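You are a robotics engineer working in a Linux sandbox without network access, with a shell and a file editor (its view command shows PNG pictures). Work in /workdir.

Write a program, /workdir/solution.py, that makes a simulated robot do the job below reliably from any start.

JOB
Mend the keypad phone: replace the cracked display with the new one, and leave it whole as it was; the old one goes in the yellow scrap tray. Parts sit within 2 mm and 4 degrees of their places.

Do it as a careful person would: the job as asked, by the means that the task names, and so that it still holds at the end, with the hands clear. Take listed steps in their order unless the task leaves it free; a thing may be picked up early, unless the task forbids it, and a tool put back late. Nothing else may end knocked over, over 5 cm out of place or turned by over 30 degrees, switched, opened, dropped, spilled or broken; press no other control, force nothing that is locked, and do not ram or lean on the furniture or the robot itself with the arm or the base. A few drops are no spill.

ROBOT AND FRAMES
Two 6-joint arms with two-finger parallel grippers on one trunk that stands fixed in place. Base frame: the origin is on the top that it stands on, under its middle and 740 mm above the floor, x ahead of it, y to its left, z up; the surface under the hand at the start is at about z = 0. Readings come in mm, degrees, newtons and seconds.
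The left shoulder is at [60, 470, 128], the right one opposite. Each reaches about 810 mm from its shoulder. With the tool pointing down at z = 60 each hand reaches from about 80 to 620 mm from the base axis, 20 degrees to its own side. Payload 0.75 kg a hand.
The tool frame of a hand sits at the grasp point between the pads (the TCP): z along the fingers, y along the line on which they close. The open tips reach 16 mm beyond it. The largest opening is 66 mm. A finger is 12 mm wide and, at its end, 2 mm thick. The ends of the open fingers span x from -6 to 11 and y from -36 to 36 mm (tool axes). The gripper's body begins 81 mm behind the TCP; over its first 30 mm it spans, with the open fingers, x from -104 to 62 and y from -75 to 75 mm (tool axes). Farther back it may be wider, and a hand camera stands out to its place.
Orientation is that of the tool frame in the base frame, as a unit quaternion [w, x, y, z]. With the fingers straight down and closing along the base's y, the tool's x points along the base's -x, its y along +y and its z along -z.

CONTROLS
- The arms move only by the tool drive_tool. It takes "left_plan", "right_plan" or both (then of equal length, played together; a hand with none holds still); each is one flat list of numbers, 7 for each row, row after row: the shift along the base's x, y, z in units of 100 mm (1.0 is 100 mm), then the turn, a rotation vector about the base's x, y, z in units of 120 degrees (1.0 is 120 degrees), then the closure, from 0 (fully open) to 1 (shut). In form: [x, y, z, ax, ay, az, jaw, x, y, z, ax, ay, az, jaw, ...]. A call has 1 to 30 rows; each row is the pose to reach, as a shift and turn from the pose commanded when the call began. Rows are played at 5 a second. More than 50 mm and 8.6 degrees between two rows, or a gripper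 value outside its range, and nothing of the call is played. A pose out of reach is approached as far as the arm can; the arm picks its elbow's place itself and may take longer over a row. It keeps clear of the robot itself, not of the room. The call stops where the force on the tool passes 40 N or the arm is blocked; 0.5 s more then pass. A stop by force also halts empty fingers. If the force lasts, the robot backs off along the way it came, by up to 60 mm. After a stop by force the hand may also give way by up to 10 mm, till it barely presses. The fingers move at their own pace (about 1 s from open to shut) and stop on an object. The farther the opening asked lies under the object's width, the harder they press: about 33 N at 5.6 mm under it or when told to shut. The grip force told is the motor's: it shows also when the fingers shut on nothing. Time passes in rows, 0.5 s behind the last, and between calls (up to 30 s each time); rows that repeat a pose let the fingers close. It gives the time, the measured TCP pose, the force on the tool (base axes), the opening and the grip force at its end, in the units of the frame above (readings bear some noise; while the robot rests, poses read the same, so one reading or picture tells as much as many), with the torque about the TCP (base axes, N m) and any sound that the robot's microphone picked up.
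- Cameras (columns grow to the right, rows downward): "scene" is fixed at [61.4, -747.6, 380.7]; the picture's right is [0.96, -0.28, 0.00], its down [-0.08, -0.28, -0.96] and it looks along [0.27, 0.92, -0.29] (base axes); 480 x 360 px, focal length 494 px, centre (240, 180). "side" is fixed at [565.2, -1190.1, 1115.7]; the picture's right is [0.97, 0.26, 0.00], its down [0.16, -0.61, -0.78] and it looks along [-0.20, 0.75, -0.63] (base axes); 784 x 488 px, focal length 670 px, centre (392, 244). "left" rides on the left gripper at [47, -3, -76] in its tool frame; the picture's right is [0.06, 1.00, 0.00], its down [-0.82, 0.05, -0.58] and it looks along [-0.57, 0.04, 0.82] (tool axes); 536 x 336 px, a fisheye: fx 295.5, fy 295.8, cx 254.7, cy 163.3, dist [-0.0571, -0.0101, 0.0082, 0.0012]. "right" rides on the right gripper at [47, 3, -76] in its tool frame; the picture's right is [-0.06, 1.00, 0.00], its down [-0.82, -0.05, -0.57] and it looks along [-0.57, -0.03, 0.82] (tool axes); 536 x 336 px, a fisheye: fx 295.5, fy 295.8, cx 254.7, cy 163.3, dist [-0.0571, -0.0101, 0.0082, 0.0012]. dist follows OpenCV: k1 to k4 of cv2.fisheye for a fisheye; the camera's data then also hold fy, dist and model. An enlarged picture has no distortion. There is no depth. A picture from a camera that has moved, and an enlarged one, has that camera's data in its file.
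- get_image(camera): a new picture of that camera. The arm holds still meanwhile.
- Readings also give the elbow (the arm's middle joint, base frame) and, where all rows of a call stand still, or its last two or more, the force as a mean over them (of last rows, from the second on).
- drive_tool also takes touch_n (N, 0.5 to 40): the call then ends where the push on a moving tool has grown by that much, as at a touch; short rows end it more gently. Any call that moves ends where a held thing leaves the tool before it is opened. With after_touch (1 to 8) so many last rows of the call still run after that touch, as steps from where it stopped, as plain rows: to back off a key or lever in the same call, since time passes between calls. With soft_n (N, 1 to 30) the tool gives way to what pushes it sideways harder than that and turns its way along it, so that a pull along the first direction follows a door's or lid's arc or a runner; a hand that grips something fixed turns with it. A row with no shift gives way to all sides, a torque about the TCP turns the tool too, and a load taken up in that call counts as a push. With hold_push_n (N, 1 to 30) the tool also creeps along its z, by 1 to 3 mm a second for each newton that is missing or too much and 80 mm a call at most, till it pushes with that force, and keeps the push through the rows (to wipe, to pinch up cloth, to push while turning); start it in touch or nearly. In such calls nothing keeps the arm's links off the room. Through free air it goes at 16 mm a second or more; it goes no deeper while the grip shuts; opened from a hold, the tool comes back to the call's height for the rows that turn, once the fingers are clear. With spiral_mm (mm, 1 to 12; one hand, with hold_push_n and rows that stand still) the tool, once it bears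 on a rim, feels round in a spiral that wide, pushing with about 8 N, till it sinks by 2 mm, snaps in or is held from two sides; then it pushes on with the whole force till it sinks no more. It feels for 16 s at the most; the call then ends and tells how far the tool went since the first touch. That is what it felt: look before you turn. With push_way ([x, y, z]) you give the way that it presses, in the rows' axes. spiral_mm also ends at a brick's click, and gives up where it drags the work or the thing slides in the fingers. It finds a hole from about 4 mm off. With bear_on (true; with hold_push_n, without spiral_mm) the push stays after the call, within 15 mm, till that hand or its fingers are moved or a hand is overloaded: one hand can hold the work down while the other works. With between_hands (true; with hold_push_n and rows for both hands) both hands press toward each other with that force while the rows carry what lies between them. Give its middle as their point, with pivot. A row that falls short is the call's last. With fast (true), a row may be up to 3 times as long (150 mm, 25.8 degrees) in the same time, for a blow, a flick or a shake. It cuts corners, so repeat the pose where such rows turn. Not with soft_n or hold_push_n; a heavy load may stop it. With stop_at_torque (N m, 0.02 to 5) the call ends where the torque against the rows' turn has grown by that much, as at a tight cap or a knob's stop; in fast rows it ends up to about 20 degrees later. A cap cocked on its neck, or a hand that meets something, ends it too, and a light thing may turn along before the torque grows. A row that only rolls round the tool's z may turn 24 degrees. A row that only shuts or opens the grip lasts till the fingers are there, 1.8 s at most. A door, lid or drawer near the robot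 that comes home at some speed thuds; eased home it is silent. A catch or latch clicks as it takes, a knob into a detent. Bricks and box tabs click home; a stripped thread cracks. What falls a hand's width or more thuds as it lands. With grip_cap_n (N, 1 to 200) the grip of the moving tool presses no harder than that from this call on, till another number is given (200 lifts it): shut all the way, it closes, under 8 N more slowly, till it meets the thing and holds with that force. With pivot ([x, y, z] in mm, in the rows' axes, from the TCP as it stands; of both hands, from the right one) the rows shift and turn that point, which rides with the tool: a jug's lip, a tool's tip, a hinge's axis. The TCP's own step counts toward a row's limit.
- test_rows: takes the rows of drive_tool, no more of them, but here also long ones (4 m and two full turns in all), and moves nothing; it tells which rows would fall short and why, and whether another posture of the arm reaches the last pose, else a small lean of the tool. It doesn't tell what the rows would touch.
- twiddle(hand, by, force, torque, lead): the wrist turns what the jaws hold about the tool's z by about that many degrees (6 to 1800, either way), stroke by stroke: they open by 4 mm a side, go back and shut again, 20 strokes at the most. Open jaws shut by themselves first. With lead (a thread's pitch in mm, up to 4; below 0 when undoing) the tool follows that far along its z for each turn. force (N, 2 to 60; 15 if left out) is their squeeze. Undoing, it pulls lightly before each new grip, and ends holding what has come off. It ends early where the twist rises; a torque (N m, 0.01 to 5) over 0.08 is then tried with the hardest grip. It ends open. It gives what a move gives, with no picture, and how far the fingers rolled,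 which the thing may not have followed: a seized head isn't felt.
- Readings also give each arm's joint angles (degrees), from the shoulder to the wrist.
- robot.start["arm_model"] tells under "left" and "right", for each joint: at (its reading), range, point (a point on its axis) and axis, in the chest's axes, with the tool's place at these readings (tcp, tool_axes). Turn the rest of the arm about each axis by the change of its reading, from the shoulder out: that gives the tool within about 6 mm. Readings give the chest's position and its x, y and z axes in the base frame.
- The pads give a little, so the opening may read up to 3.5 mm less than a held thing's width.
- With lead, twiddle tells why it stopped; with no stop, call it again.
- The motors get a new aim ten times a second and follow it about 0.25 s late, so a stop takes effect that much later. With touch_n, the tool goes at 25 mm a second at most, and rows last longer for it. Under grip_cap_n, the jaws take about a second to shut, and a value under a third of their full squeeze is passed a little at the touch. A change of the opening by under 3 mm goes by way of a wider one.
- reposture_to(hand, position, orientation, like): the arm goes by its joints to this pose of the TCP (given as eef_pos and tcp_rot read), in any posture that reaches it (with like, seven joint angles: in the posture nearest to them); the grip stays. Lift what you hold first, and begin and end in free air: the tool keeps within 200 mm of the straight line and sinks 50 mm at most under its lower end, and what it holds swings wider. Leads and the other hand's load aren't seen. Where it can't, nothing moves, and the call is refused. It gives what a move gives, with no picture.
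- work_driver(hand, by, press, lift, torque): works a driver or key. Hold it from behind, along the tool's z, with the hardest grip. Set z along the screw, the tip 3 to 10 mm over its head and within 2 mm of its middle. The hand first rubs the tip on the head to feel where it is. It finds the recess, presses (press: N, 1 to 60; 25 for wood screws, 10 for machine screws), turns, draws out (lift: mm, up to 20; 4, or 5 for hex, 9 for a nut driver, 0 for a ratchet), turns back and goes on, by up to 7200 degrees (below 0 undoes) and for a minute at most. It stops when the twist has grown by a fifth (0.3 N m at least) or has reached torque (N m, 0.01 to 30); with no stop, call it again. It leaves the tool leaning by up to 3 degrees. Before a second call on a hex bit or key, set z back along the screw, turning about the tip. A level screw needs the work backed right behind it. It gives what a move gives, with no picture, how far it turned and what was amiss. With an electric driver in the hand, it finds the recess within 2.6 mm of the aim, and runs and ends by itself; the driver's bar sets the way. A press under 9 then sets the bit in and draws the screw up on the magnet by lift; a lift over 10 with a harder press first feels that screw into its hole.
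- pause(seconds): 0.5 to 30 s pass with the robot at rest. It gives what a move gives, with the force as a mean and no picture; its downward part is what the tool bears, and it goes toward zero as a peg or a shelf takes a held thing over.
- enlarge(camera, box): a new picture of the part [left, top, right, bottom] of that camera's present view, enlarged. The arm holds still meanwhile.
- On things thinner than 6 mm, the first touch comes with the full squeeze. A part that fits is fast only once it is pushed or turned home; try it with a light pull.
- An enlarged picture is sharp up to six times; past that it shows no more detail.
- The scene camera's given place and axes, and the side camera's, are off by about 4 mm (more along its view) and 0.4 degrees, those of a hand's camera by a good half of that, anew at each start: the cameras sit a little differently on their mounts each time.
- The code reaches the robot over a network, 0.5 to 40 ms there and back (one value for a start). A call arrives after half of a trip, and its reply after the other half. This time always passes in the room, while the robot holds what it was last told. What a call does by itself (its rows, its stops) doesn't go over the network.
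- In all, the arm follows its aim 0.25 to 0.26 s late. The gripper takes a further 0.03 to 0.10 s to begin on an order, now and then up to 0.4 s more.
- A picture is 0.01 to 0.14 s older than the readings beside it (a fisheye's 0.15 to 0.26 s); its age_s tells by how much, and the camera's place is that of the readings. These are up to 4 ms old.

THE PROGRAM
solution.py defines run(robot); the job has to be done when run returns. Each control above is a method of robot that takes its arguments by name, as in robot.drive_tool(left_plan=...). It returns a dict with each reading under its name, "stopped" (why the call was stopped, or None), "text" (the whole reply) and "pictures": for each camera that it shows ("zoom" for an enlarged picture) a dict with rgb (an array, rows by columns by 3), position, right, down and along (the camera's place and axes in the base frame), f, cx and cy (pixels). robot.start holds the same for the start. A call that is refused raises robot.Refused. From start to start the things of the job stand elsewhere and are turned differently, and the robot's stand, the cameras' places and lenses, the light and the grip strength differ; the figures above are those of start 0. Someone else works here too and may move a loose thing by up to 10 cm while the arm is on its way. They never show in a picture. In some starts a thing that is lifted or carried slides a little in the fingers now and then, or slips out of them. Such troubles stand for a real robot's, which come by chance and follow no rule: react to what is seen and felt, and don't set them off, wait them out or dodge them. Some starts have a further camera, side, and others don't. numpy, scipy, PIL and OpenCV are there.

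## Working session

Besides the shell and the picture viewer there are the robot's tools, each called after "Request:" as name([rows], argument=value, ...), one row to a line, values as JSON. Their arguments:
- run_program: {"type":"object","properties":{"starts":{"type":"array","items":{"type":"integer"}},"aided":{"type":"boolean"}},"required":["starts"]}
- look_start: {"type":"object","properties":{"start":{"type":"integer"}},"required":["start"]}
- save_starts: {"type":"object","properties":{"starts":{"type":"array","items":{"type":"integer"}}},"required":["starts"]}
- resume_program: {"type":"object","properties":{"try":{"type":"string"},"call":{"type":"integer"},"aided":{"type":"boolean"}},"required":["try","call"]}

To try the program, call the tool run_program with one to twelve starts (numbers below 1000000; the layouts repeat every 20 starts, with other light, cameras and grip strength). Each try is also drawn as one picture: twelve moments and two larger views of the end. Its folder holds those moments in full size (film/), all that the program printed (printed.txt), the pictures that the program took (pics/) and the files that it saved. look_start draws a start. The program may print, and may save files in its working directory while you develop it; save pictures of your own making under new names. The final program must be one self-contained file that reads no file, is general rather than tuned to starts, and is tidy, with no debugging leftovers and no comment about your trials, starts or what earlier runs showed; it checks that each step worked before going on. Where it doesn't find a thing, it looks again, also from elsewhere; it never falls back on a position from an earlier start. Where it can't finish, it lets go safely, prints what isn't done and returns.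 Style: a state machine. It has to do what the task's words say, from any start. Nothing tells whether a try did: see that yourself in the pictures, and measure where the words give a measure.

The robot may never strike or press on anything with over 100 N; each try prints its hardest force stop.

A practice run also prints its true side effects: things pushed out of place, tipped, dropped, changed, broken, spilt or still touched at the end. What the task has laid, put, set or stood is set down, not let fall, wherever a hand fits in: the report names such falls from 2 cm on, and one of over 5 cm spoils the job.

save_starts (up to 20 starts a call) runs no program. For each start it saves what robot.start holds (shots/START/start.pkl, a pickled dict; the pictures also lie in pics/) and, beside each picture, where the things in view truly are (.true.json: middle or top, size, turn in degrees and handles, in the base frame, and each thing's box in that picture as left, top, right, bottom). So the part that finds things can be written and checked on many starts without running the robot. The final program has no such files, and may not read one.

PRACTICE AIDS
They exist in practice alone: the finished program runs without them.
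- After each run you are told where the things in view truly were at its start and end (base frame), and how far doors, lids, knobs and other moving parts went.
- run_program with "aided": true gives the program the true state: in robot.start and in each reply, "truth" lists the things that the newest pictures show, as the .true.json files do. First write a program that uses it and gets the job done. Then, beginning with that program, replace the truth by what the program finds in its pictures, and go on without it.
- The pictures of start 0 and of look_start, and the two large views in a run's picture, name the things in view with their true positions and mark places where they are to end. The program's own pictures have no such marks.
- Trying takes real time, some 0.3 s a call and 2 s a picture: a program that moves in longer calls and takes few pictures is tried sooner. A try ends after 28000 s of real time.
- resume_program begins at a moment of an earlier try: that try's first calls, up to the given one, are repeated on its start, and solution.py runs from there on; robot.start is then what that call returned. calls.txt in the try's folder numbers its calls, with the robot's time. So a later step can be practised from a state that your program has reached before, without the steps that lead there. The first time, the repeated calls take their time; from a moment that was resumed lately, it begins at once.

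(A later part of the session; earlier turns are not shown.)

View /workdir/runs/036_start458/film.png

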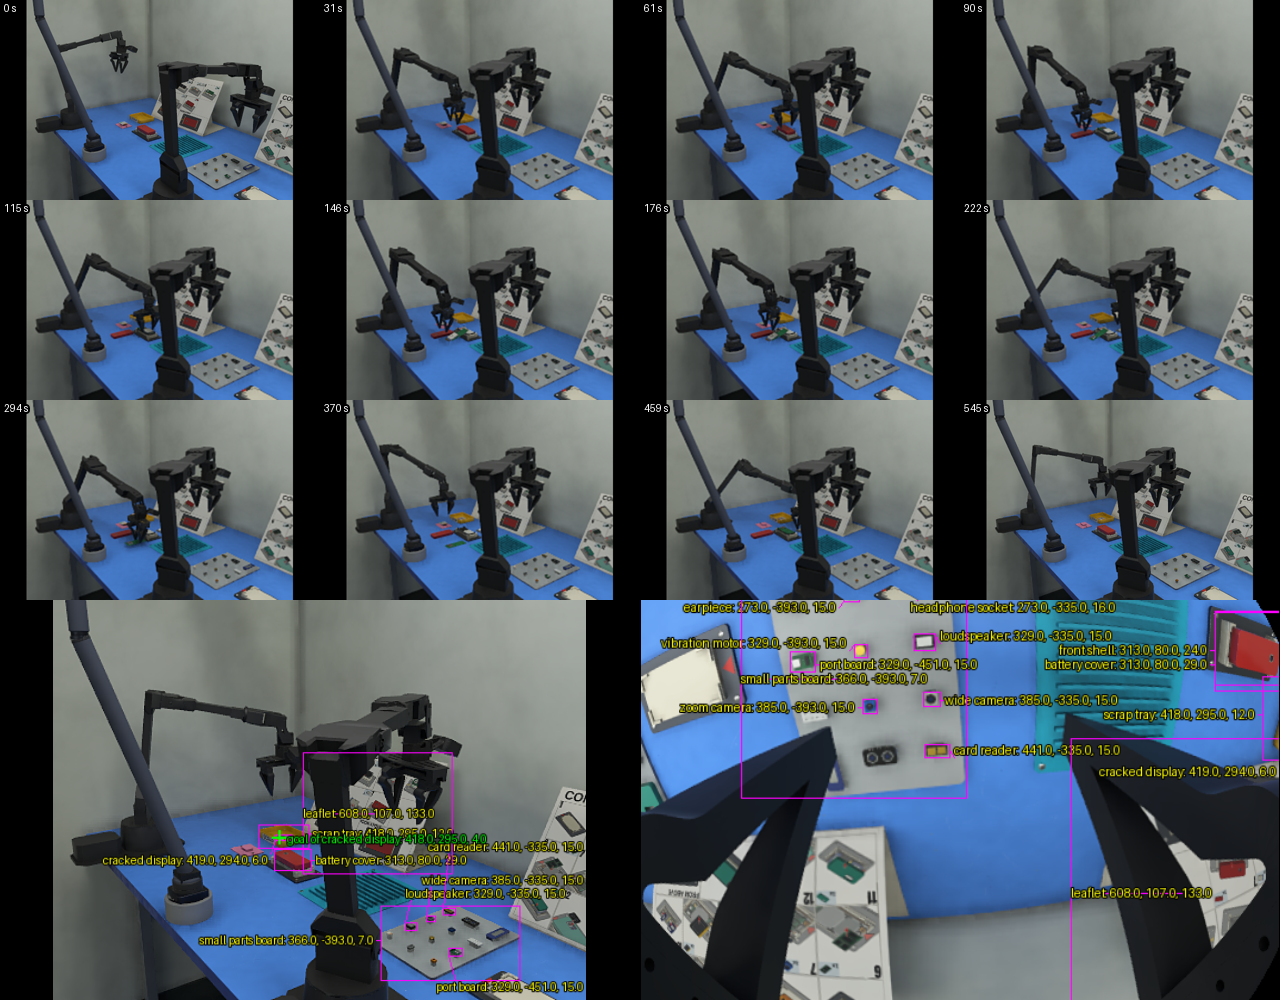

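```bash
cd /workdir && sed -n 420,980p solution.py
```

```text
def make_display(name, dot):
    tab = rectangle((-11, 11), (-22, -14.05), 4, WARM, spacing=1.2)
    edges = (rectangle((-17.5, 17.5), (-22, 22), 4, ANY, 1.5) + tab.where(tab.outward[:, 1] > -0.5)
             + arc((-9, 14, 4), 5, dot, spacing=1.0))
    return Shape(name, edges, [box(17.5, (-22, 22), (0, 4))], dot, flat(0, 26, 22), 1.7,
                 ((0, 6, -6, 12, -12), 0.2, 1.9))


def make_board():
    edges = (rectangle((-20.4, 20.4), (-49.9, 49.9), 1.2, GREEN, 1.9, foot=0)
             + rectangle((-11.7, 11.7), (20.05, 41.75), 5.9, LIGHT)
             + arc((0, 30.9, 6.2), 3.95, (-1, 0, 0), spacing=1.3))
    return Shape("circuit board", edges, [box(20.5, (-50, 50), (0, 1.2)), box(11.7, (20, 42), (0, 6))],
                 (-1, 0, 0), flat(0, 0, 26), 3.0, ((-12, -6, -18, 0, -24, 6, -30), -2.8, 0.2),
                 [(GREEN_TINT, [(x, y, 1.2) for x in (-17, 17) for y in (-45, -25, -5, 22, 34, 46)])])


def make_frame():
    edges = (rectangle((-20.4, 20.4), (-32, 32), 1.3, ANY, 1.9, foot=0)
             + rectangle((-7, 7), (27.1, 31.7), 4.4, GOLD, spacing=1.0))
    return Shape("battery frame", edges,
                 [box(20.5, (-32, 32), (0, 1.3)), box(20, (9.5, 27), (0, 4.2)), box(20, (-31, -13), (0, 4.2))],
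                 GOLD, flat(0, -17.6, 27.2), 1.8, ((14, 20, -18, -24), 1.0, 3.2),
                 [(GOLD_TINT, [(x, 29.4, 4.4) for x in (-5, -2, 2, 5)])])


def make_battery():
    band = rectangle((-17, 17), (19.85, 25.8), 5, COOL, 1.0, 1.3)
    edges = (rectangle((-17, 17), (-25.8, 19.85), 5, LIGHT, 1.5)
             + band.where((band.outward[:, 1] > -0.5) & (np.abs(band.points[:, 0]) > 7)))
    return Shape("battery", edges, [box(17, (-26, 26), (0, 5))], LIGHT, flat(0, -19.6, 28.6), 2.8,
                 ((0, 4, -4, 10, -10, 16, -16), 0.8, 3.8),
                 [(BLUE_TINT, [(x, 23, 5) for x in (-13, -9, 9, 13)]),
                  (GOLD_TINT, [(x, 23.7, 5) for x in (-4.5, 0, 4.5)])])


def make_cover():
    edges = (rectangle((-24.05, 24.05), (-56.05, 56.05), 13.9, RED, 7.5, 2, foot=0.5, bevel=0.75)
             + arc((0, 30.9, 13.9), 6.05, (-1, 1, 0), spacing=1.3))
    return Shape("battery cover", edges, [box(24, (-56, 56), (0, 14))], (-1, 1, 0), flat(0, 0, 22), 6.5,
                 ((0, 8, -8, 16, -16), 3.5, 9.0))


def pile(name, upper, lower, uncovered):
    """Two parts that are carried as one; uncovered tells which edges of the lower one stay in view."""
    on_top = inverse(lower.seat) @ upper.seat
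    shape = Shape(name, lower.edges.where(uncovered) + upper.edges.placed(on_top),
                  [*lower.boxes, *apply(on_top, upper.boxes)], None, lower.seat, lower.rim, lower.grip,
                  pieces=(upper, lower))
    shape.layers = [lower.edges.where(uncovered)] + [edges.placed(on_top) for edges in upper.layers]
    return shape


JIG, COVER, BOARD, FRAME, BATTERY = make_jig(), make_cover(), make_board(), make_frame(), make_battery()
OLD, NEW = make_display("cracked display", RED), make_display("new display", (-1, 1, 0))
PACK = pile("frame with battery", BATTERY, FRAME, FRAME.edges.step.any(1))
STACK = pile("board with frame and battery", PACK, BOARD, BOARD.edges.points[:, 1] > 16)
TRAY = Shape("scrap tray", rectangle((-50, 50), (-65, 65), 24, WARM, 8, 3, foot=0, bevel=1.0),
             [box(50, (-65, 65), (0, 4))] + fourfold((46, 50), (0, 65), (0, 24))
             + fourfold((0, 50), (61, 65), (0, 24)))
STAND = Shape("stand of the new display", None, [box(32, (-42, 42), (0, 5.5)), box(13, (-18, 18), (0, 11))])
FITTINGS = Shape("plate, keypad and guides", None,
                 [box(42, (-82, 82), (0, 6.3)), box(17.5, (-48, -2), (22, 26))]
                 + fourfold((18, 28.4), (49, 60.3), (20, 24)) + fourfold((16, 23), (44, 52), (22, 29)))


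# ---------------------------------------------------------------------------
# One arm: its joints, their friction, and the camera on its hand
# ---------------------------------------------------------------------------

JOINTS = [0, 1, 3, 4, 5, 6]
USUAL_POSTURE = (55.0, 10.0, 100.0, 0.0, 70.0, -10.0)
USUAL_SAG, USUAL_SLACK = (0.0, 0.9, 0.45, 0.0, 0.2, 0.0), (0.33, 0.62, 0.42, 0.12, 0.07, 0.28)
OPENING = 66.0
TIP = np.array([4.2, 0.0, 16.0])
NEAR_VIEW, WIDE_VIEW, FULL_VIEW = (105, 0, 405, 300), (70, 0, 440, 336), (30, 0, 480, 336)


class Trouble(Exception):
    """Something that keeps the present step from being finished."""


def hand(x, y, z):
    """The tool's pose with its fingertips at this point, closing along x, the camera toward +y."""
    return pose((x, y, z), [[0, 1, 0], [1, 0, 0], [0, 0, -1]]) @ pose(-TIP)


def finger_edges(opening):
    sides = []
    for side in (1, -1):
        def at(x, y, z):
            return x, side * (opening / 2 + y), z
        sides.append(line(at(8.0, 0, 16), at(0.5, 0, 16), (0, 0, 1), DARK, 1.0)
                     + line(at(-2.5, 0.26, 12), at(-19.0, 5.0, -34), (-1, 0, 0), DARK, 2.0)
                     + line(at(9.3, 3.4, 12.5), at(14.4, 14.05, -12), (1, 0, 0), DARK, 1.8))
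    return sides[0] + sides[1]


def finger_bodies(opening):
    corners = np.array([(9.3, 0, 16), (-1.1, 0, 16), (8.6, 2, 16), (-23, 6.1, -45),
                        (-23, 120, -45), (19, 120, -33), (18.8, 23.2, -33)])
    return [(corners + (0, opening / 2, 0)) * (1, side, 1) for side in (1, -1)]


class Arm:
    """Drives the joints so that they come to rest where they are wanted, despite their friction.

    A joint that moved last in the direction s reads its aim + sag - s * slack; both are learnt from
    every move through free air. It truly stands at its reading + offset, which the camera reveals.
    """

    def __init__(self, robot, side):
        self.robot, self.side = robot, side
        model, chest = robot.start["arm_model"][side], np.array(robot.start["chest position"], float)
        self.zero = np.array(model["at"], float)[JOINTS]
        self.limits = np.array(model["range"], float)[JOINTS]
        self.pivots = np.array(model["point"], float)[JOINTS] + chest
        self.axes = np.array(model["axis"], float)[JOINTS]
        self.axes /= np.linalg.norm(self.axes, axis=1)[:, None]
        self.home = pose(model["tcp"] + chest, Rotation.from_matrix(np.array(model["tool_axes"]).T).as_matrix())
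        self.friction, self.doubt = np.c_[USUAL_SAG, USUAL_SLACK], np.tile(np.diag((0.1, 0.01, 0)), (6, 1, 1))
        self.offsets, self.shift, self.error = np.zeros(6), np.zeros(3), np.zeros(6)
        self.sounds, self.sightings = [], []
        self.take(robot.start)
        self.aim, self.jaw = self.first_aim(), 0.0
        self.mount = inverse(self.read) @ Picture(robot.start["pictures"][side]).camera

    def first_aim(self):
        """A hand that stands nearly square to the base's axes is aimed square to them, and hangs a little lower."""
        square = pose(self.read[:3, 3] + (0, 0, 6), np.round(self.read[:3, :3]))
        if np.abs(square - self.read)[:3, :3].max() < 0.06:
            return self.joints_for(square, self.q)[0]
        return self.q - USUAL_SAG

    def take(self, reply):
        w, x, y, z = reply[self.side + "_tcp_rot"]
        told = pose(reply[self.side + "_eef_pos"], Rotation.from_quat((x, y, z, w)).as_matrix())
        self.q = self.joints_for(told, np.array(reply[self.side + "_joint angles"], float)[JOINTS])[0] + self.offsets
        self.force = np.array(reply[self.side + "_contact_force"], float)
        self.opening = float(reply[self.side + "_gripper_width"])
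        self.stopped = reply.get("stopped")
        self.listen(reply)

    def listen(self, reply):
        for heard in re.findall(r"heard:(.*)", reply.get("text", "")):
            self.sounds += re.findall(r"[a-z]+", heard)

    @property
    def read(self):
        return self.forward(self.q)[0]

    @property
    def tool(self):
        """Where the tool is believed to be: where the joints put it, corrected by what the camera last saw."""
        return moved(self.read, self.error)

    @property
    def camera(self):
        return self.tool @ self.mount

    def correct(self, tool, spread):
        """Takes in where the camera shows the tool to be, within spread mm, and fits the offsets anew."""
        self.sightings.append((self.q - self.offsets, tool, np.array((spread,) * 3 + (0.3,) * 3)))
        guess = np.r_[self.offsets, self.shift]
        trust = np.diag(1 / np.array((6, 0.7, 0.7, 2.5, 2, 2.5, 60, 60, 4)) ** 2)
        for _ in range(4):
            knowledge, pull = trust.copy(), -trust @ guess
            for readings, seen, noise in self.sightings[:-20][:20] + self.sightings[-20:]:
                model, slopes = self.forward(readings + guess[:6])
                slopes = np.c_[slopes, np.eye(6, 3)] / noise[:, None]
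                miss = (gap(model, seen) - np.r_[guess[6:], 0, 0, 0]) / noise
                weight = 3 / max(size(miss), 3)
                knowledge, pull = knowledge + weight * slopes.T @ slopes, pull + weight * slopes.T @ miss
            guess += np.linalg.solve(knowledge, pull)
        self.q, self.offsets, self.shift = self.sightings[-1][0] + guess[:6], guess[:6], guess[6:]
        self.error = gap(self.read, tool)

    def forward(self, q):
        chain, axes, pivots = np.eye(4), [], []
        for axis, pivot, spin in zip(self.axes, self.pivots, turn(self.axes * (q - self.zero)[:, None])):
            axes.append(chain[:3, :3] @ axis)
            pivots.append(apply(chain, pivot))
            chain = chain @ pose(pivot - spin @ pivot, spin)
        tool = chain @ self.home
        return tool, np.c_[np.radians(np.cross(axes, tool[:3, 3] - pivots)), axes].T

    def joints_for(self, target, q, bend=10):
        """The joints nearest q that give the tool this pose, and whether that posture is allowed.

        The elbow keeps some bend, and the upper arm does not lean back into the room behind the shoulder.
        """
        q, lean = np.array(q, float), min(q[1] - 0.2, -15.0)
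        for _ in range(40):
            tool, slopes = self.forward(q)
            miss = gap(tool, target)
            if np.abs(miss).max() < 1e-3:
                inside = np.all(q > self.limits[:, 0] + 3) and np.all(q < self.limits[:, 1] - 3)
                return q, bool(inside and q[1] > lean and q[2] > bend)
            step = np.linalg.solve(slopes.T @ slopes + 1e-4 * np.eye(6), slopes.T @ miss)
            q += step * min(1.0, 15 / np.abs(step).max())
        return q, False

    def reaches(self, target, bend=24):
        """Whether the tool can be there, with the gripper's body clear of the trunk."""
        q, allowed = self.joints_for(moved(target, -self.error), USUAL_POSTURE, bend)
        ends = apply(self.forward(q - self.offsets)[0], [(62, 0, -76), (0, 0, 0), (-104, 0, -81)])
        return allowed and bool(np.all((np.hypot(ends[:, 0], ends[:, 1]) > 58) & (ends[:, 0] > 0)))

    def play(self, aims, **options):
        """Plays joint aims as rows, dividing steps too long for one; tells whether all were played."""
        fine, last = [], self.aim
        for aim in aims:
            step = gap(self.forward(last)[0], self.forward(aim)[0])
            count = int(max(size(step[:3]) / 42, size(step[3:]) / 7.5)) + 1
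            fine += list(np.linspace(last, aim, count + 1)[1:])
            last = aim
        for first in range(0, len(fine), 30):
            start = self.forward(self.aim)[0]
            rows = [np.r_[gap(start, self.forward(aim)[0]) / ([100] * 3 + [120] * 3), self.jaw]
                    for aim in fine[first:first + 30]]
            self.take(self.robot.drive_tool(**{self.side + "_plan": np.concatenate(rows).tolist()}, **options))
            self.aim = fine[first + len(rows) - 1]
            if self.stopped:
                self.aim = self.aim_for(self.q)
                self.doubt[:, 2, 2] += 0.5
                return False
        return True

    def load(self, q):
        """What each joint bears, against the usual: the shoulder's load grows with the reach."""
        return np.r_[1.0, size((self.forward(q)[0][:3, 3] - self.pivots[1])[:2]) / 430, np.ones(4)]

    def aim_for(self, q, directions=0):
        sag, slack = self.friction.T * self.load(q)
        return q - self.offsets - sag + directions * slack

    def learn(self, directions):
        """Shares out each moved joint's miss among its sag, its slack and, after a stop, its aim."""
        load, misses, self.aim = self.load(self.q), self.aim_for(self.q, directions) - self.aim, self.aim.copy()
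        for joint in np.flatnonzero(directions):
            row = np.array([load[joint], -load[joint] * directions[joint], 1])
            doubt = self.doubt[joint] + np.diag((6e-4, 1e-4, 0))
            spread = np.sqrt(row @ doubt @ row + 0.04)
            gain = doubt @ row / spread ** 2
            change = gain * np.clip(misses[joint], -3 * spread, 3 * spread)
            self.friction[joint] += change[:2]
            self.aim[joint] += change[2]
            self.doubt[joint] = doubt - np.outer(gain, row @ doubt)
        self.friction[:, 1] = np.maximum(self.friction[:, 1], 0)

    def go(self, *targets, pace=25.0, free=True, **options):
        """Moves the tool straight from target to target, pace mm a row, and slowly at the end."""
        path, here = [self.q], self.read
        for target in targets:
            goal = moved(target, -self.error)
            step = gap(here, goal)
            length = max(size(step[:3]), 4 * size(step[3:]), 1e-6)
            easing = [left for left in (12.0, 6.0, 3.0, 1.5, 0.5)
                      if left < min(length / 2, pace) and target is targets[-1]] + [0.0]
            count = int((length - easing[0]) / pace) + 1
            for mark in np.r_[np.linspace(0, length - easing[0], count + 1)[1:], length - np.array(easing[1:])]:
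                q, reached = self.joints_for(moved(here, step * mark / length), path[-1])
                if not reached:
                    raise Trouble("a place is out of the arm's reach")
                path.append(q)
            here = goal
        aims, anchor, directions = [], path[0], np.zeros(6)
        for q in path[1:]:
            going = np.abs(q - anchor) > 0.07
            directions = np.where(going, np.sign(q - anchor), directions)
            anchor = np.where(going, q, anchor)
            aims.append(self.aim_for(q, directions))
        done = self.play(aims + aims[-1:] * 2, **options)
        if done and free:
            self.learn(directions * ((path[-1] - path[0]) * directions > 0.3))
        return done

    def ease(self, depth):
        """Eases the aim back to this depth under where the tool stands, so that it presses no more than that."""
        q, _ = self.joints_for(raised(self.read, -depth), self.q)
        self.play(np.linspace(self.aim, self.aim_for(q), 5)[1:])

    def set_jaw(self, opening, **options):
        self.jaw = float(np.clip(1 - opening / OPENING, 0, 1))
        self.play([self.aim] * 3, **options)

    def photo(self, view=NEAR_VIEW, fingers=True):
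        """An enlarged picture from the hand, with the fingers marked as covering."""
        reply = self.robot.enlarge(camera=self.side, box=list(view))
        self.listen(reply)
        picture = Picture(reply["pictures"]["zoom"])
        if fingers:
            picture.cover([apply(inverse(self.mount), body) for body in finger_bodies(self.opening)], 3)
        return picture

    def find_mount(self):
        """Finds where the camera truly sits on the hand, from the outline of the fingers."""
        result = search(self.photo((100, 30, 410, 336), False), finger_edges(self.opening), inverse(self.mount),
                        (5, 5, 5, 0.3, 0.3, 0.3), x=(9, 1), y=(9, 1), z=(10, 2))
        if result.share > 0.6:
            self.mount = inverse(result.seen)
        return result.share > 0.6


# ---------------------------------------------------------------------------
# What is known of the bench
# ---------------------------------------------------------------------------

HALF_TURN = flat(yaw=180)
LAYBY = 105.0


def tip_of(tool):
    return apply(tool, TIP)


def heading(tool):
    """The hand's yaw, counted so that the wrist's stop is never passed."""
    return wrap(yaw_of(tool @ inverse(hand(0, 0, 0))) - 25) + 25


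def facing(place):
    """The half turn, or none, with which the wrist can line the hand up with a thing."""
    return np.eye(4) if -100 < heading(place @ hand(0, 0, 0)) < 150 else HALF_TURN


def level(place):
    return flat(*place[:3, 3], yaw_of(place))


def on_table(place):
    return flat(*place[:2, 3], 0, yaw_of(place))


def misfit(shape, place, goal):
    """How far the corners of a thing lie beside and above those of its goal, at the most."""
    miss = shape.corners(inverse(goal) @ place) - shape.corners(np.eye(4))
    return float(np.abs(miss[::2, :2]).max()), float(miss[::2, 2].max())


class Bench:
    """Keeps the poses of the things, and measures them and the hand with the hand's camera."""

    def __init__(self, arm):
        self.arm = arm
        self.places = {}
        self.held, self.in_hand = None, None
        self.table_points, self.table_taken = None, None

    def seat_of(self, part):
        return self.places[JIG] @ part.seat

    def on_jig(self, place):
        """The middle of a thing at this place, in the jig's frame."""
        return apply(inverse(self.places[JIG]), place[:3, 3])

    def obstacles(self, part):
        return [(other, at) for other, at in self.places.items() if other is not part] + [(FITTINGS, self.places[JIG])]

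    def in_sight(self, shape, points):
        """Which points of a thing no other thing hides from the camera."""
        eye, hidden = self.arm.camera[:3, 3], np.zeros(len(points), bool)
        for other, back in ((other, inverse(at)) for other, at in self.places.items()):
            if other is JIG or (other is not shape and shape is not self.held):
                hidden |= other.hides(apply(back, eye), apply(back, points + (0, 0, 0.5)), np.array((0.6, 0.6, 0)))
        return ~hidden

    def visible(self, shape, edges, place):
        """Those of the edges of a thing at this place that are in sight."""
        eye = apply(inverse(place), self.arm.camera[:3, 3])
        shown = self.in_sight(shape, apply(place, edges.seen_from(eye)))
        return edges.where(shown) if shown.sum() > 20 else edges

    def has_tints(self, picture, shape, seen, least):
        """Whether each patch of a thing has its tint where it is in sight, and at least at so many points."""
        for tint, points in shape.patches:
            pixels = picture.project(apply(seen, points))
            shown = picture.shows(pixels) & self.in_sight(shape, apply(self.arm.camera @ seen, points))
            if picture.has_tint(pixels, tint)[shown].sum() < max((shown.sum() - 1) / 2, least):
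                return False
        return True

    def fit_layers(self, picture, shape, seen):
        """Fits the layers of a pile singly, since they have some play on one another."""
        return [fit(picture, self.visible(shape, edges, self.arm.camera @ seen), seen, seen, (2, 2, 0.3, 0.3, 0.3, 2))
                for edges in shape.layers]

    def measure(self, picture, shape, place, sigma, blur=2.5, **spans):
        """The fit of a thing near this place, with the pose that it gives; spans widen the search."""
        seen, edges = inverse(self.arm.camera) @ place, self.visible(shape, shape.edges, place)
        if spans:
            result = search(picture, edges, seen, sigma, blur, **spans)
        else:
            result = fit(picture, edges, seen, seen, sigma)
        if shape.pieces:
            layers = self.fit_layers(picture, shape, result.seen)
            result = Fit(result.seen, *np.hstack([(layer.visible, layer.hits) for layer in layers]))
        elif shape.mark:
            marked = result.visible & np.all(edges.step == shape.mark, axis=1)
            result.marks = int(result.hits[marked].sum())
            if result.marks < 0.4 * marked.sum() - 3 or not self.has_tints(picture, shape, result.seen, 0):
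                result.found, result.share = 0, 0.0
        return result, self.arm.camera @ result.seen

    def look(self, view=NEAR_VIEW):
        """Takes a picture, and from it corrects the poses of the held part and of the hand."""
        arm, picture = self.arm, self.arm.photo(view)
        if self.held:
            self.places[self.held] = arm.tool @ self.in_hand
            result, place = self.measure(picture, self.held, self.places[self.held], (0.5, 3, 2, 3, 0.7, 0.7))
            if result.share < 0.7:
                wide = self.measure(picture, self.held, self.places[self.held], (0.5, 3, 3, 4, 1, 1),
                                    y=(12, 0.75), z=(8, 1), rx=(24, 3))
                result, place = max((result, place), wide, key=lambda pair: pair[0].found)
            if result.share > 0.5:
                self.in_hand, self.places[self.held] = inverse(arm.tool) @ place, place
        if arm.sightings and np.all(np.abs(self.on_jig(arm.tool) - (0, 15, 0)) < (75, 80, 140)):
            self.sight_jig(picture)
        return picture

    def sight_jig(self, picture):
        """Corrects the hand's pose by the jig in the picture; tells whether that showed well enough."""
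        arm, jig = self.arm, self.places[JIG]
        result, _ = self.measure(picture, JIG, jig, (2, 2, 2, 0.7, 0.7, 0.7), x=(4, 0.5), y=(3, 0.5))
        if result.share < 0.75 and not self.held:
            _, rough = self.measure(picture, JIG, jig, (3, 3, 4, 1, 1, 1), 3.5,
                                    x=(14, 1), y=(14, 1), z=(5, 5), rz=(3, 1.5))
            result, _ = self.measure(picture, JIG, rough, (3, 3, 3, 1, 1, 1))
        surprise = size(offset(inverse(arm.camera) @ jig, result.seen)[:3])
        if result.share < 0.7 or result.found < 45 + (6 * surprise if len(arm.sightings) > 2 else 0):
            return False
        arm.correct(jig @ inverse(result.seen) @ inverse(arm.mount), size(result.seen[:3, 3]) / 250)
        if self.held:
            self.places[self.held] = arm.tool @ self.in_hand
        return True

    def confirm(self, picture, shape):
        """Finds a thing again near its last place; tells whether it is there."""
        sway, least = (1, 0.75) if shape is TRAY else (3, 0.62)
        sigma = (4, 4, 4, sway, sway, 3)
        result, place = self.measure(picture, shape, self.places[shape], sigma)
        if result.share < 0.85:
            wide = self.measure(picture, shape, self.places[shape], sigma, 3.0,
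                                x=(20, 1.3), y=(20, 1.3), z=(8, 4), rz=(10, 2.5))
            fits = (result, place), wide, self.measure(picture, shape, wide[1], sigma)
            result, place = max(fits, key=lambda pair: pair[0].found)
        if result.share > least and result.found > 30 and shape.bottom(place) > -8:
            self.places[shape] = on_table(place) if shape is TRAY else place
            return True
        return False

    def is_whole(self, picture, shape, play):
        """Whether the layers of a pile still lie on one another, within this play, as they do in the phone."""
        if not shape.pieces:
            return True
        seen = inverse(self.arm.camera) @ self.places[shape]
        fits = self.fit_layers(picture, shape, seen)
        shifts = np.concatenate([apply(inverse(seen) @ result.seen, edges.points) - edges.points
                                 for result, edges in zip(fits, shape.layers)])
        return (all(result.share > 0.4 or result.visible.sum() < 15 for result in fits)
                and np.ptp(shifts[:, :2], axis=0).max() < play)

    def spot(self, picture, shape, planes, radius):
        """Looks for a thing that lies on or near one of the planes; tells whether it was found."""
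        camera, sway = self.arm.camera, 1.5 if shape in (TRAY, JIG) else 10
        sigma = (8, 8, 12, sway, sway, 4)
        guesses = [guess for plane in planes
                   for guess in hunt(picture, shape.edges, inverse(camera) @ plane, radius, 4)]
        results = []
        for _, seen in sorted(guesses, key=lambda guess: -guess[0])[:8]:
            for place in (camera @ seen, camera @ seen @ HALF_TURN):
                _, place = self.measure(picture, shape, place, sigma, x=(4, 1), y=(4, 1), z=(8, 4), rz=(4, 2))
                result, place = self.measure(picture, shape, place, sigma)
                known = (result.marks > 6 or not shape.mark) and self.has_tints(picture, shape, result.seen, 1)
                if known and result.share > 0.6 and -18 < shape.bottom(place) < 45:
                    results.append((result.found * result.share + 3 * result.marks, len(results), place))
        if not results or max(results)[0] < 0.3 * len(shape.edges.points):
            return False
        place = max(results)[2]
        self.places[shape] = on_table(place) if shape is TRAY else level(place) if shape is JIG else place
        return True

    def lies_on(self, upper, lower):
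        """Whether one thing reaches over another."""
        (x0, y0, _), (x1, y1, _) = upper.boxes[0]
        points = [(x, y, upper.top) for x in np.linspace(x0, x1, 9) for y in np.linspace(y0, y1, 19)]
        points = apply(inverse(self.places[lower]) @ self.places[upper], points)
        over = points[lower.spans(points)]
        return len(over) > 0 and over[:, 2].mean() > lower.top

    def floor(self, part, place, y, inner, outer):
        """The lowest z in the part's frame that fingertips reach, at this y and between these half openings."""
        x, side, along, z = np.meshgrid(np.arange(inner, outer + 12), (1, -1), np.arange(-11.0, 12, 2),
                                        np.arange(-6, 26, 0.5), indexing="ij")
        points = apply(place, np.stack([x * side, y + along, z], -1))
        solid = points[..., 2] < (part.bottom(place) if part.bottom(place) < 3 else 0)
        for other, at in self.obstacles(part):
            solid |= other.fills(apply(inverse(at), points))
        taper = np.maximum(np.maximum((x - outer - 2) / 0.43, (np.abs(along) - 6) / 0.3), 0)
        return float(np.max(z + 0.25 - taper, where=solid, initial=-6.0))

    def table_hues(self, picture, place, radius, cell):
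        """The points of the table round a place, their hues, and which of them the held part leaves in view."""
        back = inverse(self.arm.camera)
        if self.held:
            picture.cover([self.held.corners(back @ self.places[self.held])], 4)
        points, view, shown = plan_view(picture, back @ place, radius, cell)
        view = cv2.GaussianBlur(view, (0, 0), 0.8)
        return points, view / (view.sum(-1, keepdims=True) + 1), shown

    def map_table(self):
        """Looks where the table round the jig is bare (0) and where it is taken (1)."""
        self.table_points, hue, shown = self.table_hues(self.look(FULL_VIEW), self.places[JIG], 190, 3.0)
        if self.table_taken is None:
            self.table_taken = np.full(shown.shape, 0.005)
        usual = np.median(hue[shown & (self.table_taken < 1) & (self.table_points[..., 1] > -80)], axis=0)
        self.table_taken[shown] = (np.linalg.norm(hue - usual, axis=-1) > 0.1)[shown]

    def free_place(self, part):
        """A place beside the jig, crosswise to it, where the table is bare and the hand can work."""
        taken, points = self.table_taken.copy(), apply(self.places[JIG], self.table_points)
        for other, at in self.obstacles(part):
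            taken[other.spans(apply(inverse(at), points), 2)] = 1
        offers = []
        for x in (-LAYBY, LAYBY):
            for y in range(-70, 141, 10):
                place = self.places[JIG] @ flat(x, y, 0, 90)
                under = part.spans(apply(inverse(place), points), np.array((10, 1)))
                tools = [place @ hand(-5, y_hand, 60) for y_hand in (part.grip[0][0] - 5, part.high[1] - 18)]
                if all(self.arm.reaches(tool) for tool in tools):
                    best_y = 70 if part is COVER else 0
                    offers.append((abs(y - best_y) + 20 * (x > 0) + 8000 * taken[under].mean(), len(offers), place))
        if not offers or min(offers)[0] > 800:
            raise Trouble("there is no free place for the " + part.name)
        return min(offers)[2]

    def ways_out(self, part):
        """Shifts that bring a part clear of the other things, the best first: down its slope if it leans."""
        place = self.places[part]
        points = apply(level(place), [(x, y, 0) for x in np.linspace(part.low[0] - 12, part.high[0] + 12, 15)
                                      for y in np.linspace(part.low[1], part.high[1], 15)])

        def cost(shift):
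            swept = np.concatenate([points + shift * share for share in (0.25, 0.5, 1)])
            return sum(other.spans(apply(inverse(at), swept)).mean()
                       for other, at in self.obstacles(part)) - 0.01 * shift @ place[:3, 2]
        return sorted((turn((0, 0, yaw)) @ (45, 0, 0) for yaw in range(0, 360, 30)), key=cost)

    def is_over_tray(self, picture):
        """Whether the tray's yellow floor shows on all sides of the held part."""
        points, hue, shown = self.table_hues(picture, flat(*self.places[self.held][:2, 3], 4), 30, 2.0)
        hue = hue[shown & (np.linalg.norm(points, axis=-1) < 30)]
        return len(hue) == 0 or np.mean(hue[:, 0] > hue[:, 2] + 0.1) > 0.9


# ---------------------------------------------------------------------------
# The job: a state machine that carries one part after another to its goal
# ---------------------------------------------------------------------------
```

```bash
cd /workdir && sed -n 980,1534p solution.py
```

```text
ASIDE, SCRAP, HOME = "aside", "scrap", "home"
CATCHES = {STACK: 1, PACK: 1, FRAME: 1, COVER: 2}
CLEAR_HEIGHT, GRIP_FORCE = 58.0, 30.0
MOST_SETBACKS, MOST_STATES = 20, 400
LOOKOUTS = [(300, 290, 190), (270, 160, 190), (360, 400, 170), (390, 250, 170), (190, 190, 170),
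            (330, 80, 150), (190, 70, 150)]


class Job:
    """Each state is a method that returns the next state."""

    def __init__(self, robot):
        self.robot, self.arm = robot, Arm(robot, "left")
        self.bench = Bench(self.arm)
        self.places = self.bench.places
        self.to_fit, self.fitted = [NEW, STACK, COVER], []
        self.scrapped, self.tray_checked = False, False
        self.lost, self.loose_on_top = {}, []
        self.part, self.purpose, self.goal = None, None, None
        self.catches, self.fumbles, self.misfits = 2, 0, 0

    def run(self):
        state, states, setbacks = self.make_room, 0, 0
        while state:
            if states > MOST_STATES or setbacks > MOST_SETBACKS:
                state = self.give_up
            try:
                state, states = state(), states + 1
            except Exception as trouble:
                print("Setback:", trouble)
                state, setbacks = self.recover, setbacks + 1

    # Moves

    def move(self, *targets, **options):
        arm, part = self.arm, self.bench.held
        done = arm.go(*targets, **options)
        if part and not self.grips(part):
            self.lost[part], self.bench.held = arm.tool @ self.bench.in_hand, None
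            del self.places[part]
            raise Trouble("the %s left the fingers" % part.name)
        if not done:
            raise Trouble("the arm was stopped: %s" % arm.stopped)

    def grips(self, part):
        return -3.6 < self.arm.opening - part.width < 1.0

    def rise(self, height):
        """Lifts the fingertips to this height: straight up, or inward too at the end of the arm's reach."""
        tool = self.arm.tool
        lift, inward = height - tip_of(tool)[2], np.array(LOOKOUTS[1][:2]) - tool[:2, 3]
        if lift > 3:
            tools = [pose((*(slant * lift * inward / size(inward)), lift)) @ tool for slant in (0, 0.25, 0.6)]
            self.move(next((tool for tool in tools if self.arm.reaches(tool)), tools[-1]), pace=8, free=False)

    def cross(self, *targets, pace=25.0):
        """Goes through the targets, turning the wrist the way round that its stops allow."""
        swing = heading(targets[0]) - heading(self.arm.tool)
        if abs(swing) > 150:
            self.move(moved(self.arm.tool, np.array((0, 0, 0, 0, 0, swing / 2))), pace=pace)
        self.move(*targets, pace=pace)

    def travel(self, target, height=CLEAR_HEIGHT, pace=28.0):
        """Goes up, across with the fingertips no lower than this, and down to the target."""
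        step = gap(self.arm.tool, target)
        if size(step[:2]) > 5 or abs(step[5]) > 10:
            self.rise(height)
            if tip_of(target)[2] < height - 3:
                self.cross(raised(target, height - tip_of(target)[2]), pace=pace)
        self.cross(target, pace=pace)

    def way_to(self, goal):
        """The places on the way of the held part, which crosses the jig's edge along its length.

        Should it slip there, it tips over its end, and its sides stay free for the fingers.
        """
        here, there = (self.bench.on_jig(place) for place in (self.places[self.part], goal))
        sides = [0 if JIG.spans(point) else int(np.sign(point[0])) for point in (here, there)]
        if self.part in (OLD, NEW):
            stations = [flat(0, 105)] if sides.count(0) == 1 else []
        elif sides[0] != sides[1]:
            stations = [flat(side * LAYBY, 0, 0, 90) for side in dict.fromkeys((sides[0], 0, sides[1]))]
        else:
            stations = []
        return [self.places[JIG] @ station for station in stations] + [goal]

    def carry(self, goal):
        """Carries the held part, just clear of the phone, to above its goal."""
        bench, height = self.bench, 36.0 if self.part in (OLD, NEW) else 41.0
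        lowest = self.part.bottom(self.places[self.part])
        way = [level(self.places[self.part])] + self.way_to(goal)
        tools = [flat(*place[:2, 3], height, yaw_of(place)) @ inverse(bench.in_hand) for place in way]
        if tilt_of(self.places[self.part]) > 5:
            self.move(raised(self.arm.tool, max(18 - lowest, 1)), pace=5, free=False)
        self.move(tools[0], pace=8, free=False)
        self.cross(*[tool for tool in tools[1:-1] if self.arm.reaches(tool, 14)], tools[-1], pace=22)

    def touch_down(self, target, depths=(2, 5, 8, 11)):
        """Aims ever deeper under the target until the hand no longer follows."""
        reached = -np.inf
        for depth in depths:
            self.move(target @ flat(z=depth), pace=3, free=False)
            before, reached = reached, offset(target, self.arm.tool)[2]
            if reached < before + 0.8 and reached < depth - 2:
                break

    def release(self):
        self.arm.ease(3.0 if self.purpose == HOME else 0.0)
        part, self.bench.held = self.bench.held, None
        self.places[part] = self.arm.tool @ self.bench.in_hand
        self.arm.set_jaw(part.width + 2 * part.room)
        self.move(raised(self.arm.tool, 25), pace=5, free=False)

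    def put_down(self):
        """Lowers what is between the fingers onto whatever is under it, and lets go."""
        arm, part = self.arm, self.bench.held
        if part:
            self.lost[part], self.bench.held = arm.tool @ self.bench.in_hand, None
            del self.places[part]
        self.touch_down(arm.tool, range(4, int(tip_of(arm.tool)[2]) + 12, 4))
        arm.ease(0.0)
        arm.set_jaw(arm.opening + 8)

    # Finding things

    def viewpoint(self, shape):
        """The hand's pose from which its camera has the thing in full view, if the arm reaches one."""
        place = flat(*self.places[TRAY][:3, 3]) if shape is TRAY else level(self.places[shape])
        height = max(shape.high[2] + 32, CLEAR_HEIGHT - place[2, 3])
        tools = [place @ facing(place) @ hand(0, y, height + up)
                 for y, up in ((shape.high[1] - 18, 0), (shape.high[1] - 35, 30), (0, 45))]
        return next((tool for bend in (24, 12) for tool in tools if self.arm.reaches(tool, bend)), None)

    def measure(self, shape):
        """Measures a thing from close by; tells whether it lies, whole, about where it was expected."""
        for _ in range(3):
            before, tool = self.places[shape], self.viewpoint(shape)
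            if tool is None:
                return False
            self.travel(tool)
            picture = self.bench.look()
            if not self.bench.confirm(picture, shape):
                return False
            if misfit(shape, self.places[shape], before)[0] < 8:
                break
        return self.bench.is_whole(picture, shape, 1.8)

    def lookouts(self, shape):
        """The hand's poses to look for a thing from, each with the planes and the radius to search.

        The first ones lie round its last place, where it may have fallen and lie aslant.
        """
        if shape in self.lost:
            spin = level(self.lost[shape]) @ facing(self.lost[shape])
            for along, back, yaw in ((0, 45, 0), (-60, 45, 0), (0, 35, -90), (60, 45, 0), (0, 35, 90)):
                centre = flat(*apply(spin, (0, along, 0))[:2], 0, yaw_of(spin))
                tool = centre @ flat(yaw=yaw) @ hand(0, back, 100)
                planes = [raised(centre, z) for z in (1, 14, 27)]
                planes += [raised(centre, z) @ pose(axes=turn((pitch, 0, 0)))
                           for z in (0, 14, 28) for pitch in (-22, 22, -45, 45)]
                if self.arm.reaches(tool) and -100 < heading(tool) < 150:
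                    yield tool, planes[:1 if shape is TRAY else None], 80
        for x, y, z in LOOKOUTS:
            floors = (0,) if shape in (JIG, TRAY) else (2, 18)
            yield hand(x, y, z), [flat(x, y - 90, floor) for floor in floors], 0.6 * z + 55

    def seek(self, shape):
        """Looks for a thing from one lookout after another, until a close look bears a sighting out."""
        if shape in self.places:
            self.lost[shape] = self.places.pop(shape)
        self.arm.set_jaw(OPENING)
        for tool, planes, radius in self.lookouts(shape):
            self.travel(tool, 100, 35)
            if self.bench.spot(self.bench.look(WIDE_VIEW), shape, planes, radius):
                if shape is JIG or self.measure(shape):
                    self.lost.pop(shape, None)
                    return
                del self.places[shape]
        raise Trouble("the %s was not found" % shape.name)

    def locate(self, shape):
        """Measures a thing, seeking it if it is not where it was; tells whether it is still in one piece."""
        latched = shape is FRAME and self.is_fast(FRAME)
        if latched:
            self.places[FRAME] = self.bench.seat_of(FRAME)
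        if latched or shape in self.places and self.measure(shape):
            self.lost.pop(shape, None)
            return True
        if not shape.pieces:
            self.seek(shape)
            return True
        last = self.lost[shape] = self.places.pop(shape, self.lost.get(shape))
        self.lost[BATTERY] = last @ inverse(shape.seat) @ BATTERY.seat
        try:
            self.locate(BATTERY)
        finally:
            self.lost.pop(BATTERY, None)
        del self.lost[shape]
        self.places[shape] = self.places.pop(BATTERY) @ inverse(BATTERY.seat) @ shape.seat
        whole = self.measure(shape)
        while not whole:
            shape = self.split(shape)
            if not shape.pieces or self.measure(shape):
                break
        return whole

    def split(self, shape):
        """From now on the pieces of a pile are handled singly; the upper one is to be lifted off first."""
        upper, lower = shape.pieces
        index = self.to_fit.index(shape)
        self.to_fit[index:index + 1] = [lower, upper]
        self.lost[lower] = self.places.pop(shape)
        self.places[upper] = self.lost[lower] @ inverse(shape.seat) @ upper.seat
        self.loose_on_top = [upper]
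        return upper

    # Judging

    def is_fast(self, part):
        """Whether the part's catch, if it has one, was heard to take: the frame's first, then the cover's."""
        while self.arm.sounds:
            self.catches = np.clip(self.catches + {"snap": 1, "pop": -1}.get(self.arm.sounds.pop(0), 0), 0, 2)
        return self.catches >= CATCHES.get(part, 0)

    def has_arrived(self):
        place = self.places[self.part]
        if self.purpose == SCRAP:
            middle = apply(inverse(self.places[TRAY]), place[:3, 3])
            return bool(TRAY.spans(middle, -12)) and middle[2] < 16
        beside, above = misfit(self.part, place, self.goal)
        return self.purpose == HOME and beside < 1.3 and above < 1.3

    def topmost(self, thing):
        """The part that has to be lifted first to lay this thing free, or else the thing itself."""
        for _ in self.to_fit:
            thing = next((part for part in reversed(self.to_fit) if part is not thing and part in self.places
                          and thing in self.places and self.bench.lies_on(part, thing)), thing)
        return thing

    def choose_grip(self, part, spin):
        """The part's pose as the hand faces it, and the y, lowest z and highest z for the fingertips there.

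        Where the two heights are the same, the fingertips rest on what lies under the part.
        """
        place = (level(self.places[part]) if tilt_of(self.places[part]) < 3 else self.places[part]) @ spin
        (ys, lowest, highest), half, offers = part.grip, part.width / 2, []
        for y in np.array(ys) * spin[1, 1]:
            swept = self.bench.floor(part, place, y, half - 0.5, half + part.room)
            offers.append((max(swept, highest - 1.0, 0.5), len(offers), y, swept))
        _, _, y, swept = min(offers)
        floor = self.bench.floor(part, place, y, half + part.room - 0.5, half + part.room)
        if floor > max(swept - 0.6, highest - 2.2):
            return place, y, floor, floor
        return place, y, min(max(lowest, swept + 0.3), highest - 1.0), highest

    # States

    def make_room(self):
        other = Arm(self.robot, "right")
        other.go(pose((320, -330, 250), other.read[:3, :3]), pace=35)
        return self.find_jig

    def find_jig(self):
        arm, places = self.arm, self.places
        places.clear()
        arm.sightings.clear()
        arm.set_jaw(OPENING)
        for lookout in LOOKOUTS:
            self.travel(hand(*lookout), 100, 35)
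            if arm.find_mount():
                break
        self.seek(JIG)
        places[COVER] = self.bench.seat_of(COVER)
        self.travel(places[JIG] @ hand(0, 62, 90))
        if not self.bench.confirm(arm.photo(), JIG):
            raise Trouble("the jig could not be measured")
        seen = inverse(arm.camera) @ places[JIG]
        places[JIG] = on_table(places[JIG])
        arm.correct(places[JIG] @ inverse(seen) @ inverse(arm.mount), 1.0)
        places.update({part: self.bench.seat_of(part) for part in (OLD, STACK, COVER)})
        for yaw, back, height in ((0, 30, 60), (90, 70, 80)):
            self.travel(places[JIG] @ flat(yaw=yaw) @ hand(0, back, height))
            if not self.bench.sight_jig(arm.photo()):
                raise Trouble("the jig could not be measured")
        return self.find_spare

    def find_spare(self):
        """The phone is opened only once the new display has been seen."""
        self.locate(NEW)
        if self.places[NEW][2, 3] > 8:
            self.places[STAND] = on_table(self.places[NEW])
        return self.plan

    def plan(self):
        """Chooses the next part and its purpose: what lies in the way is laid aside first."""
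        while any(not self.is_fast(part) for part in self.fitted):
            self.to_fit.insert(0, self.fitted.pop())
        if not self.to_fit and self.scrapped:
            if self.tray_checked:
                return self.withdraw
            self.scrapped, self.tray_checked = False, True
        missing = [part for part in (*reversed(self.to_fit), OLD) if part in self.lost]
        if missing and not self.loose_on_top:
            self.locate(missing[0])
            return self.plan
        wanted = self.to_fit[0] if self.scrapped else OLD
        in_the_way = self.loose_on_top + [part for part in reversed(self.to_fit) if part is not wanted
                                          and part in self.places and self.bench.lies_on(part, JIG)]
        self.part = self.topmost(in_the_way[0] if in_the_way else wanted)
        self.purpose = ASIDE if self.part is not wanted or in_the_way else HOME if self.scrapped else SCRAP
        return self.find_goal

    def find_goal(self):
        bench = self.bench
        self.arm.set_jaw(OPENING)
        if self.purpose == ASIDE:
            side = -1
            for _ in range(2):
                self.travel(self.places[JIG] @ hand(45 * side, 135, 190))
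                bench.map_table()
                self.goal = bench.free_place(self.part)
                if bench.on_jig(self.goal)[0] * side > 0:
                    break
                side = -side
        elif self.purpose == SCRAP:
            self.locate(TRAY)
            self.goal = flat(*self.places[TRAY][:2, 3], 4, yaw_of(self.places[JIG]))
        else:
            self.goal = bench.seat_of(self.part)
        return self.find_part

    def find_part(self):
        if not self.locate(self.part):
            return self.plan
        if self.has_arrived():
            return self.finish
        astray = misfit(self.part, self.places[self.part], self.bench.seat_of(self.part))[0] > 4
        hemmed_in = self.choose_grip(self.part, np.eye(4))[2] > self.part.grip[2] + 2
        return self.drag if astray and (hemmed_in or self.fumbles > 1) else self.pick

    def drag(self):
        """Where the fingers find no room beside a part, they press on its top and draw it out into the open."""
        arm, part, place = self.arm, self.part, self.places[self.part]
        start = flat(*apply(place, (0, -5, part.top)), yaw_of(place @ facing(place))) @ hand(0, 0, 0)
        shift = next((shift for shift in self.bench.ways_out(part) if arm.reaches(pose(shift) @ start)), np.zeros(3))
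        self.fumbles = 0
        arm.set_jaw(0, grip_cap_n=10)
        self.travel(raised(start, 10))
        self.touch_down(start)
        for share in np.linspace(0.2, 1, 5):
            self.move(raised(pose(share * shift) @ start, gap(start, arm.tool)[2] - 6), pace=4, free=False)
        self.places[part] = flat(*(place[:2, 3] + gap(start, arm.tool)[:2]), 0, yaw_of(place))
        arm.ease(0.0)
        self.rise(CLEAR_HEIGHT)
        return self.plan

    def reach_for(self, part, spin):
        """Lines the open fingers up over the part, then lowers them beside it; tells where they got to."""
        arm, bench = self.arm, self.bench
        place, y, _, highest = self.choose_grip(part, spin)
        hover = max(part.boxes[0, 1, 2], highest + 5) + 6
        self.travel(place @ hand(0, y, hover))
        trim, blocks = 0.0, 0
        for attempt in range(7):
            if not bench.confirm(bench.look(), part):
                raise Trouble("the %s is no longer where it was" % part.name)
            place, y, lowest, highest = self.choose_grip(part, spin)
            target, leeway = place @ hand(0, y, (lowest + highest) / 2), 0.15 * attempt
            if np.all(np.abs(tip_of(inverse(place) @ arm.tool)[:2] - (0, y)) < (2.0 + leeway, 4.0)):
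                if lowest == highest:
                    self.touch_down(target)
                    arm.ease(8.0)
                    lowest, leeway = lowest - 3, leeway + 1.2
                else:
                    self.move(raised(target, trim), pace=4, free=False)
                    arm.ease(0.0)
                    trim = np.clip(trim - 0.6 * gap(target, arm.tool)[2], -2, 2)
                x, y, z = tip_of(inverse(place) @ arm.tool)
                if abs(x) < 1.6 + leeway and lowest - leeway < z < highest + leeway:
                    return hand(0, y, z)
                self.move(arm.tool @ flat(z=z - hover), pace=4, free=False)
                blocks += z > highest + 2.5
                if blocks > 1:
                    break
            else:
                self.move(place @ hand(0, y, hover), pace=4)
        raise Trouble("the fingers did not get down beside the " + part.name)

    def pick(self):
        arm, bench, part = self.arm, self.bench, self.part
        spin, self.fumbles = facing(self.places[part]), self.fumbles + 1
        arm.set_jaw(part.width + 2 * part.room)
        grip = self.reach_for(part, spin)
        arm.set_jaw(0, grip_cap_n=GRIP_FORCE)
        if not self.grips(part):
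            raise Trouble("the fingers did not close on the " + part.name)
        bench.held, bench.in_hand = part, inverse(grip) @ spin
        self.move(raised(arm.tool, 20 if part is COVER else 14), pace=3, free=False)
        picture, self.fumbles = bench.look(), 0
        if part in CATCHES and self.is_fast(part):
            self.catches = CATCHES[part] - 1
        if not bench.is_whole(picture, part, 3.0):
            self.put_down()
            raise Trouble("the %s came apart" % part.name)
        if self.purpose == HOME and (spin is HALF_TURN or tip_of(grip)[2] < part.grip[1] - 1.8):
            self.purpose, self.goal = ASIDE, bench.free_place(part)
        return self.fit_in if self.purpose == HOME else self.lay

    def lay(self):
        if self.purpose == SCRAP and heading(self.goal @ inverse(self.bench.in_hand)) > 150:
            self.goal = self.goal @ HALF_TURN
        self.carry(self.goal)
        picture = self.bench.look()
        if self.purpose == SCRAP and not self.bench.is_over_tray(picture):
            raise Trouble("the tray is no longer where it was")
        target = self.goal @ inverse(self.bench.in_hand)
        self.move(raised(target, 12), pace=8)
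        self.touch_down(target)
        self.release()
        self.loose_on_top = [part for part in self.loose_on_top if part is not self.part]
        return self.check

    def line_up(self):
        """Brings the held part to stand just over its seat; tells whether it does."""
        bench, part, trim = self.bench, self.part, np.zeros(6)
        for attempt in range(6):
            self.move(moved(raised(self.goal, part.rim + 6.5) @ inverse(bench.in_hand), trim), pace=4)
            if not bench.is_whole(bench.look(), part, 3.0):
                raise Trouble("the %s came apart" % part.name)
            if misfit(part, self.places[part], self.goal)[0] < 1.2 + 0.15 * attempt:
                return True
            trim = np.clip(-0.3 * gap(self.goal, self.places[part]) * (1, 1, 0, 0, 0, 1), -0.6, 0.6)
        return False

    def sink(self):
        """Sets the held part on its guides and slides it lightly toward the seat; tells whether it sank in."""
        bench, part = self.bench, self.part
        seated, trim = self.goal @ inverse(bench.in_hand), np.array((0, 0, part.rim - 3.0, 0, 0, 0))
        for attempt in range(9):
            self.move(moved(seated, trim), pace=2, free=False)
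            bench.look()
            if part is COVER and not self.is_fast(FRAME):
                raise Trouble("the catch of the battery frame came undone")
            beside, above = misfit(part, self.places[part], self.goal)
            if beside < 0.8 and above < max(part.rim - 2, 2) or max(beside, above) < 1.0:
                return True
            if part in CATCHES and self.is_fast(part):
                return True
            miss = gap(self.goal, self.places[part])
            entered = miss[2] < part.rim - 2.5
            if beside > 2.5 or miss[2] > part.rim + 1.5 or (attempt > 3 and not entered):
                break
            trim = np.clip(trim - 0.7 * miss * (1, 1, 0, 0, 0, 1), -2.5, 2.5)
            trim[2] = miss[2] - (7.0 if entered and beside < 0.8 else 3.0)
        self.move(raised(self.arm.tool, 10), pace=4, free=False)
        return False

    def fit_in(self):
        self.carry(self.goal)
        for _ in range(6):
            if self.line_up() and self.sink():
                return self.push
        self.misfits += 1
        raise Trouble("the %s did not go into its seat" % self.part.name)

    def push(self):
        """Pushes straight down, harder and harder, until the catch takes, and lets go."""
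        seated = raised(self.arm.tool, -gap(self.goal, self.places[self.part])[2])
        for depth in (4, 8, 12):
            if not self.is_fast(self.part):
                self.move(raised(seated, -depth), pace=3, free=False)
        self.release()
        return self.check

    def press(self):
        """Presses the seated part home with shut fingers; a cover that then lies flush is fast."""
        part = self.part
        top = self.goal @ hand(0, -12 * (part is STACK), 1.3 if part is FRAME else part.high[2])
        self.arm.set_jaw(0, grip_cap_n=10)
        self.travel(raised(top, 10))
        for depth in (5, 10, 16, 22):
            if not self.is_fast(part):
                self.move(raised(top, -depth), pace=3, free=False)
        self.move(raised(top, 25), pace=5, free=False)
        if part is COVER and self.is_fast(FRAME) and not self.is_fast(COVER):
            self.arm.set_jaw(OPENING)
            self.catches += self.measure(COVER) and gap(self.goal, self.places[COVER])[2] < 0.5
        if self.is_fast(part):
            return self.check
        self.misfits, self.loose_on_top = self.misfits + 1, [part]
        raise Trouble("the catch of the %s did not take" % part.name)

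    def check(self):
        self.arm.set_jaw(OPENING)
        if not self.locate(self.part):
            return self.plan
        if self.has_arrived():
            return self.finish
        if self.purpose == ASIDE:
            return self.doubt if self.misfits > 1 else self.plan
        self.misfits += self.purpose == HOME
        raise Trouble("the %s does not lie in its place" % self.part.name)

    def finish(self):
        if not self.is_fast(self.part):
            return self.press
        if self.purpose == SCRAP:
            self.scrapped = True
        else:
            self.fitted.append(self.to_fit.pop(0))
        self.misfits = 0
        return self.plan

    def doubt(self):
        """A part would not go in: a pile is taken apart, and the part under it is looked at again."""
        self.misfits = 0
        if self.part.pieces:
            self.split(self.part)
        if self.fitted:
            self.to_fit.insert(0, self.fitted.pop())
        return self.plan

    def recover(self):
        """Lays aside what the hand still holds, or else gets the fingers clear; then plans afresh."""
        arm = self.arm
        if self.bench.held and self.purpose != ASIDE:
            self.purpose = ASIDE
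            self.move(raised(arm.tool, 8), pace=4, free=False)
            self.bench.map_table()
            self.goal = self.bench.free_place(self.part)
            return self.lay
        if arm.jaw == 1 and arm.opening > 3:
            self.put_down()
        self.rise(CLEAR_HEIGHT)
        return self.plan if self.part else self.find_jig

    def give_up(self):
        if not self.scrapped:
            print("Not done: the cracked display is not known to be in the scrap tray.")
        for part in self.to_fit:
            print("Not done: the %s is not fitted." % part.name)
        try:
            if self.arm.jaw == 1 and self.arm.opening > 3:
                self.put_down()
            self.withdraw()
        except Exception as trouble:
            print("The hand could not be withdrawn:", trouble)

    def withdraw(self):
        self.rise(140)


def run(robot):
    Job(robot).run()
```

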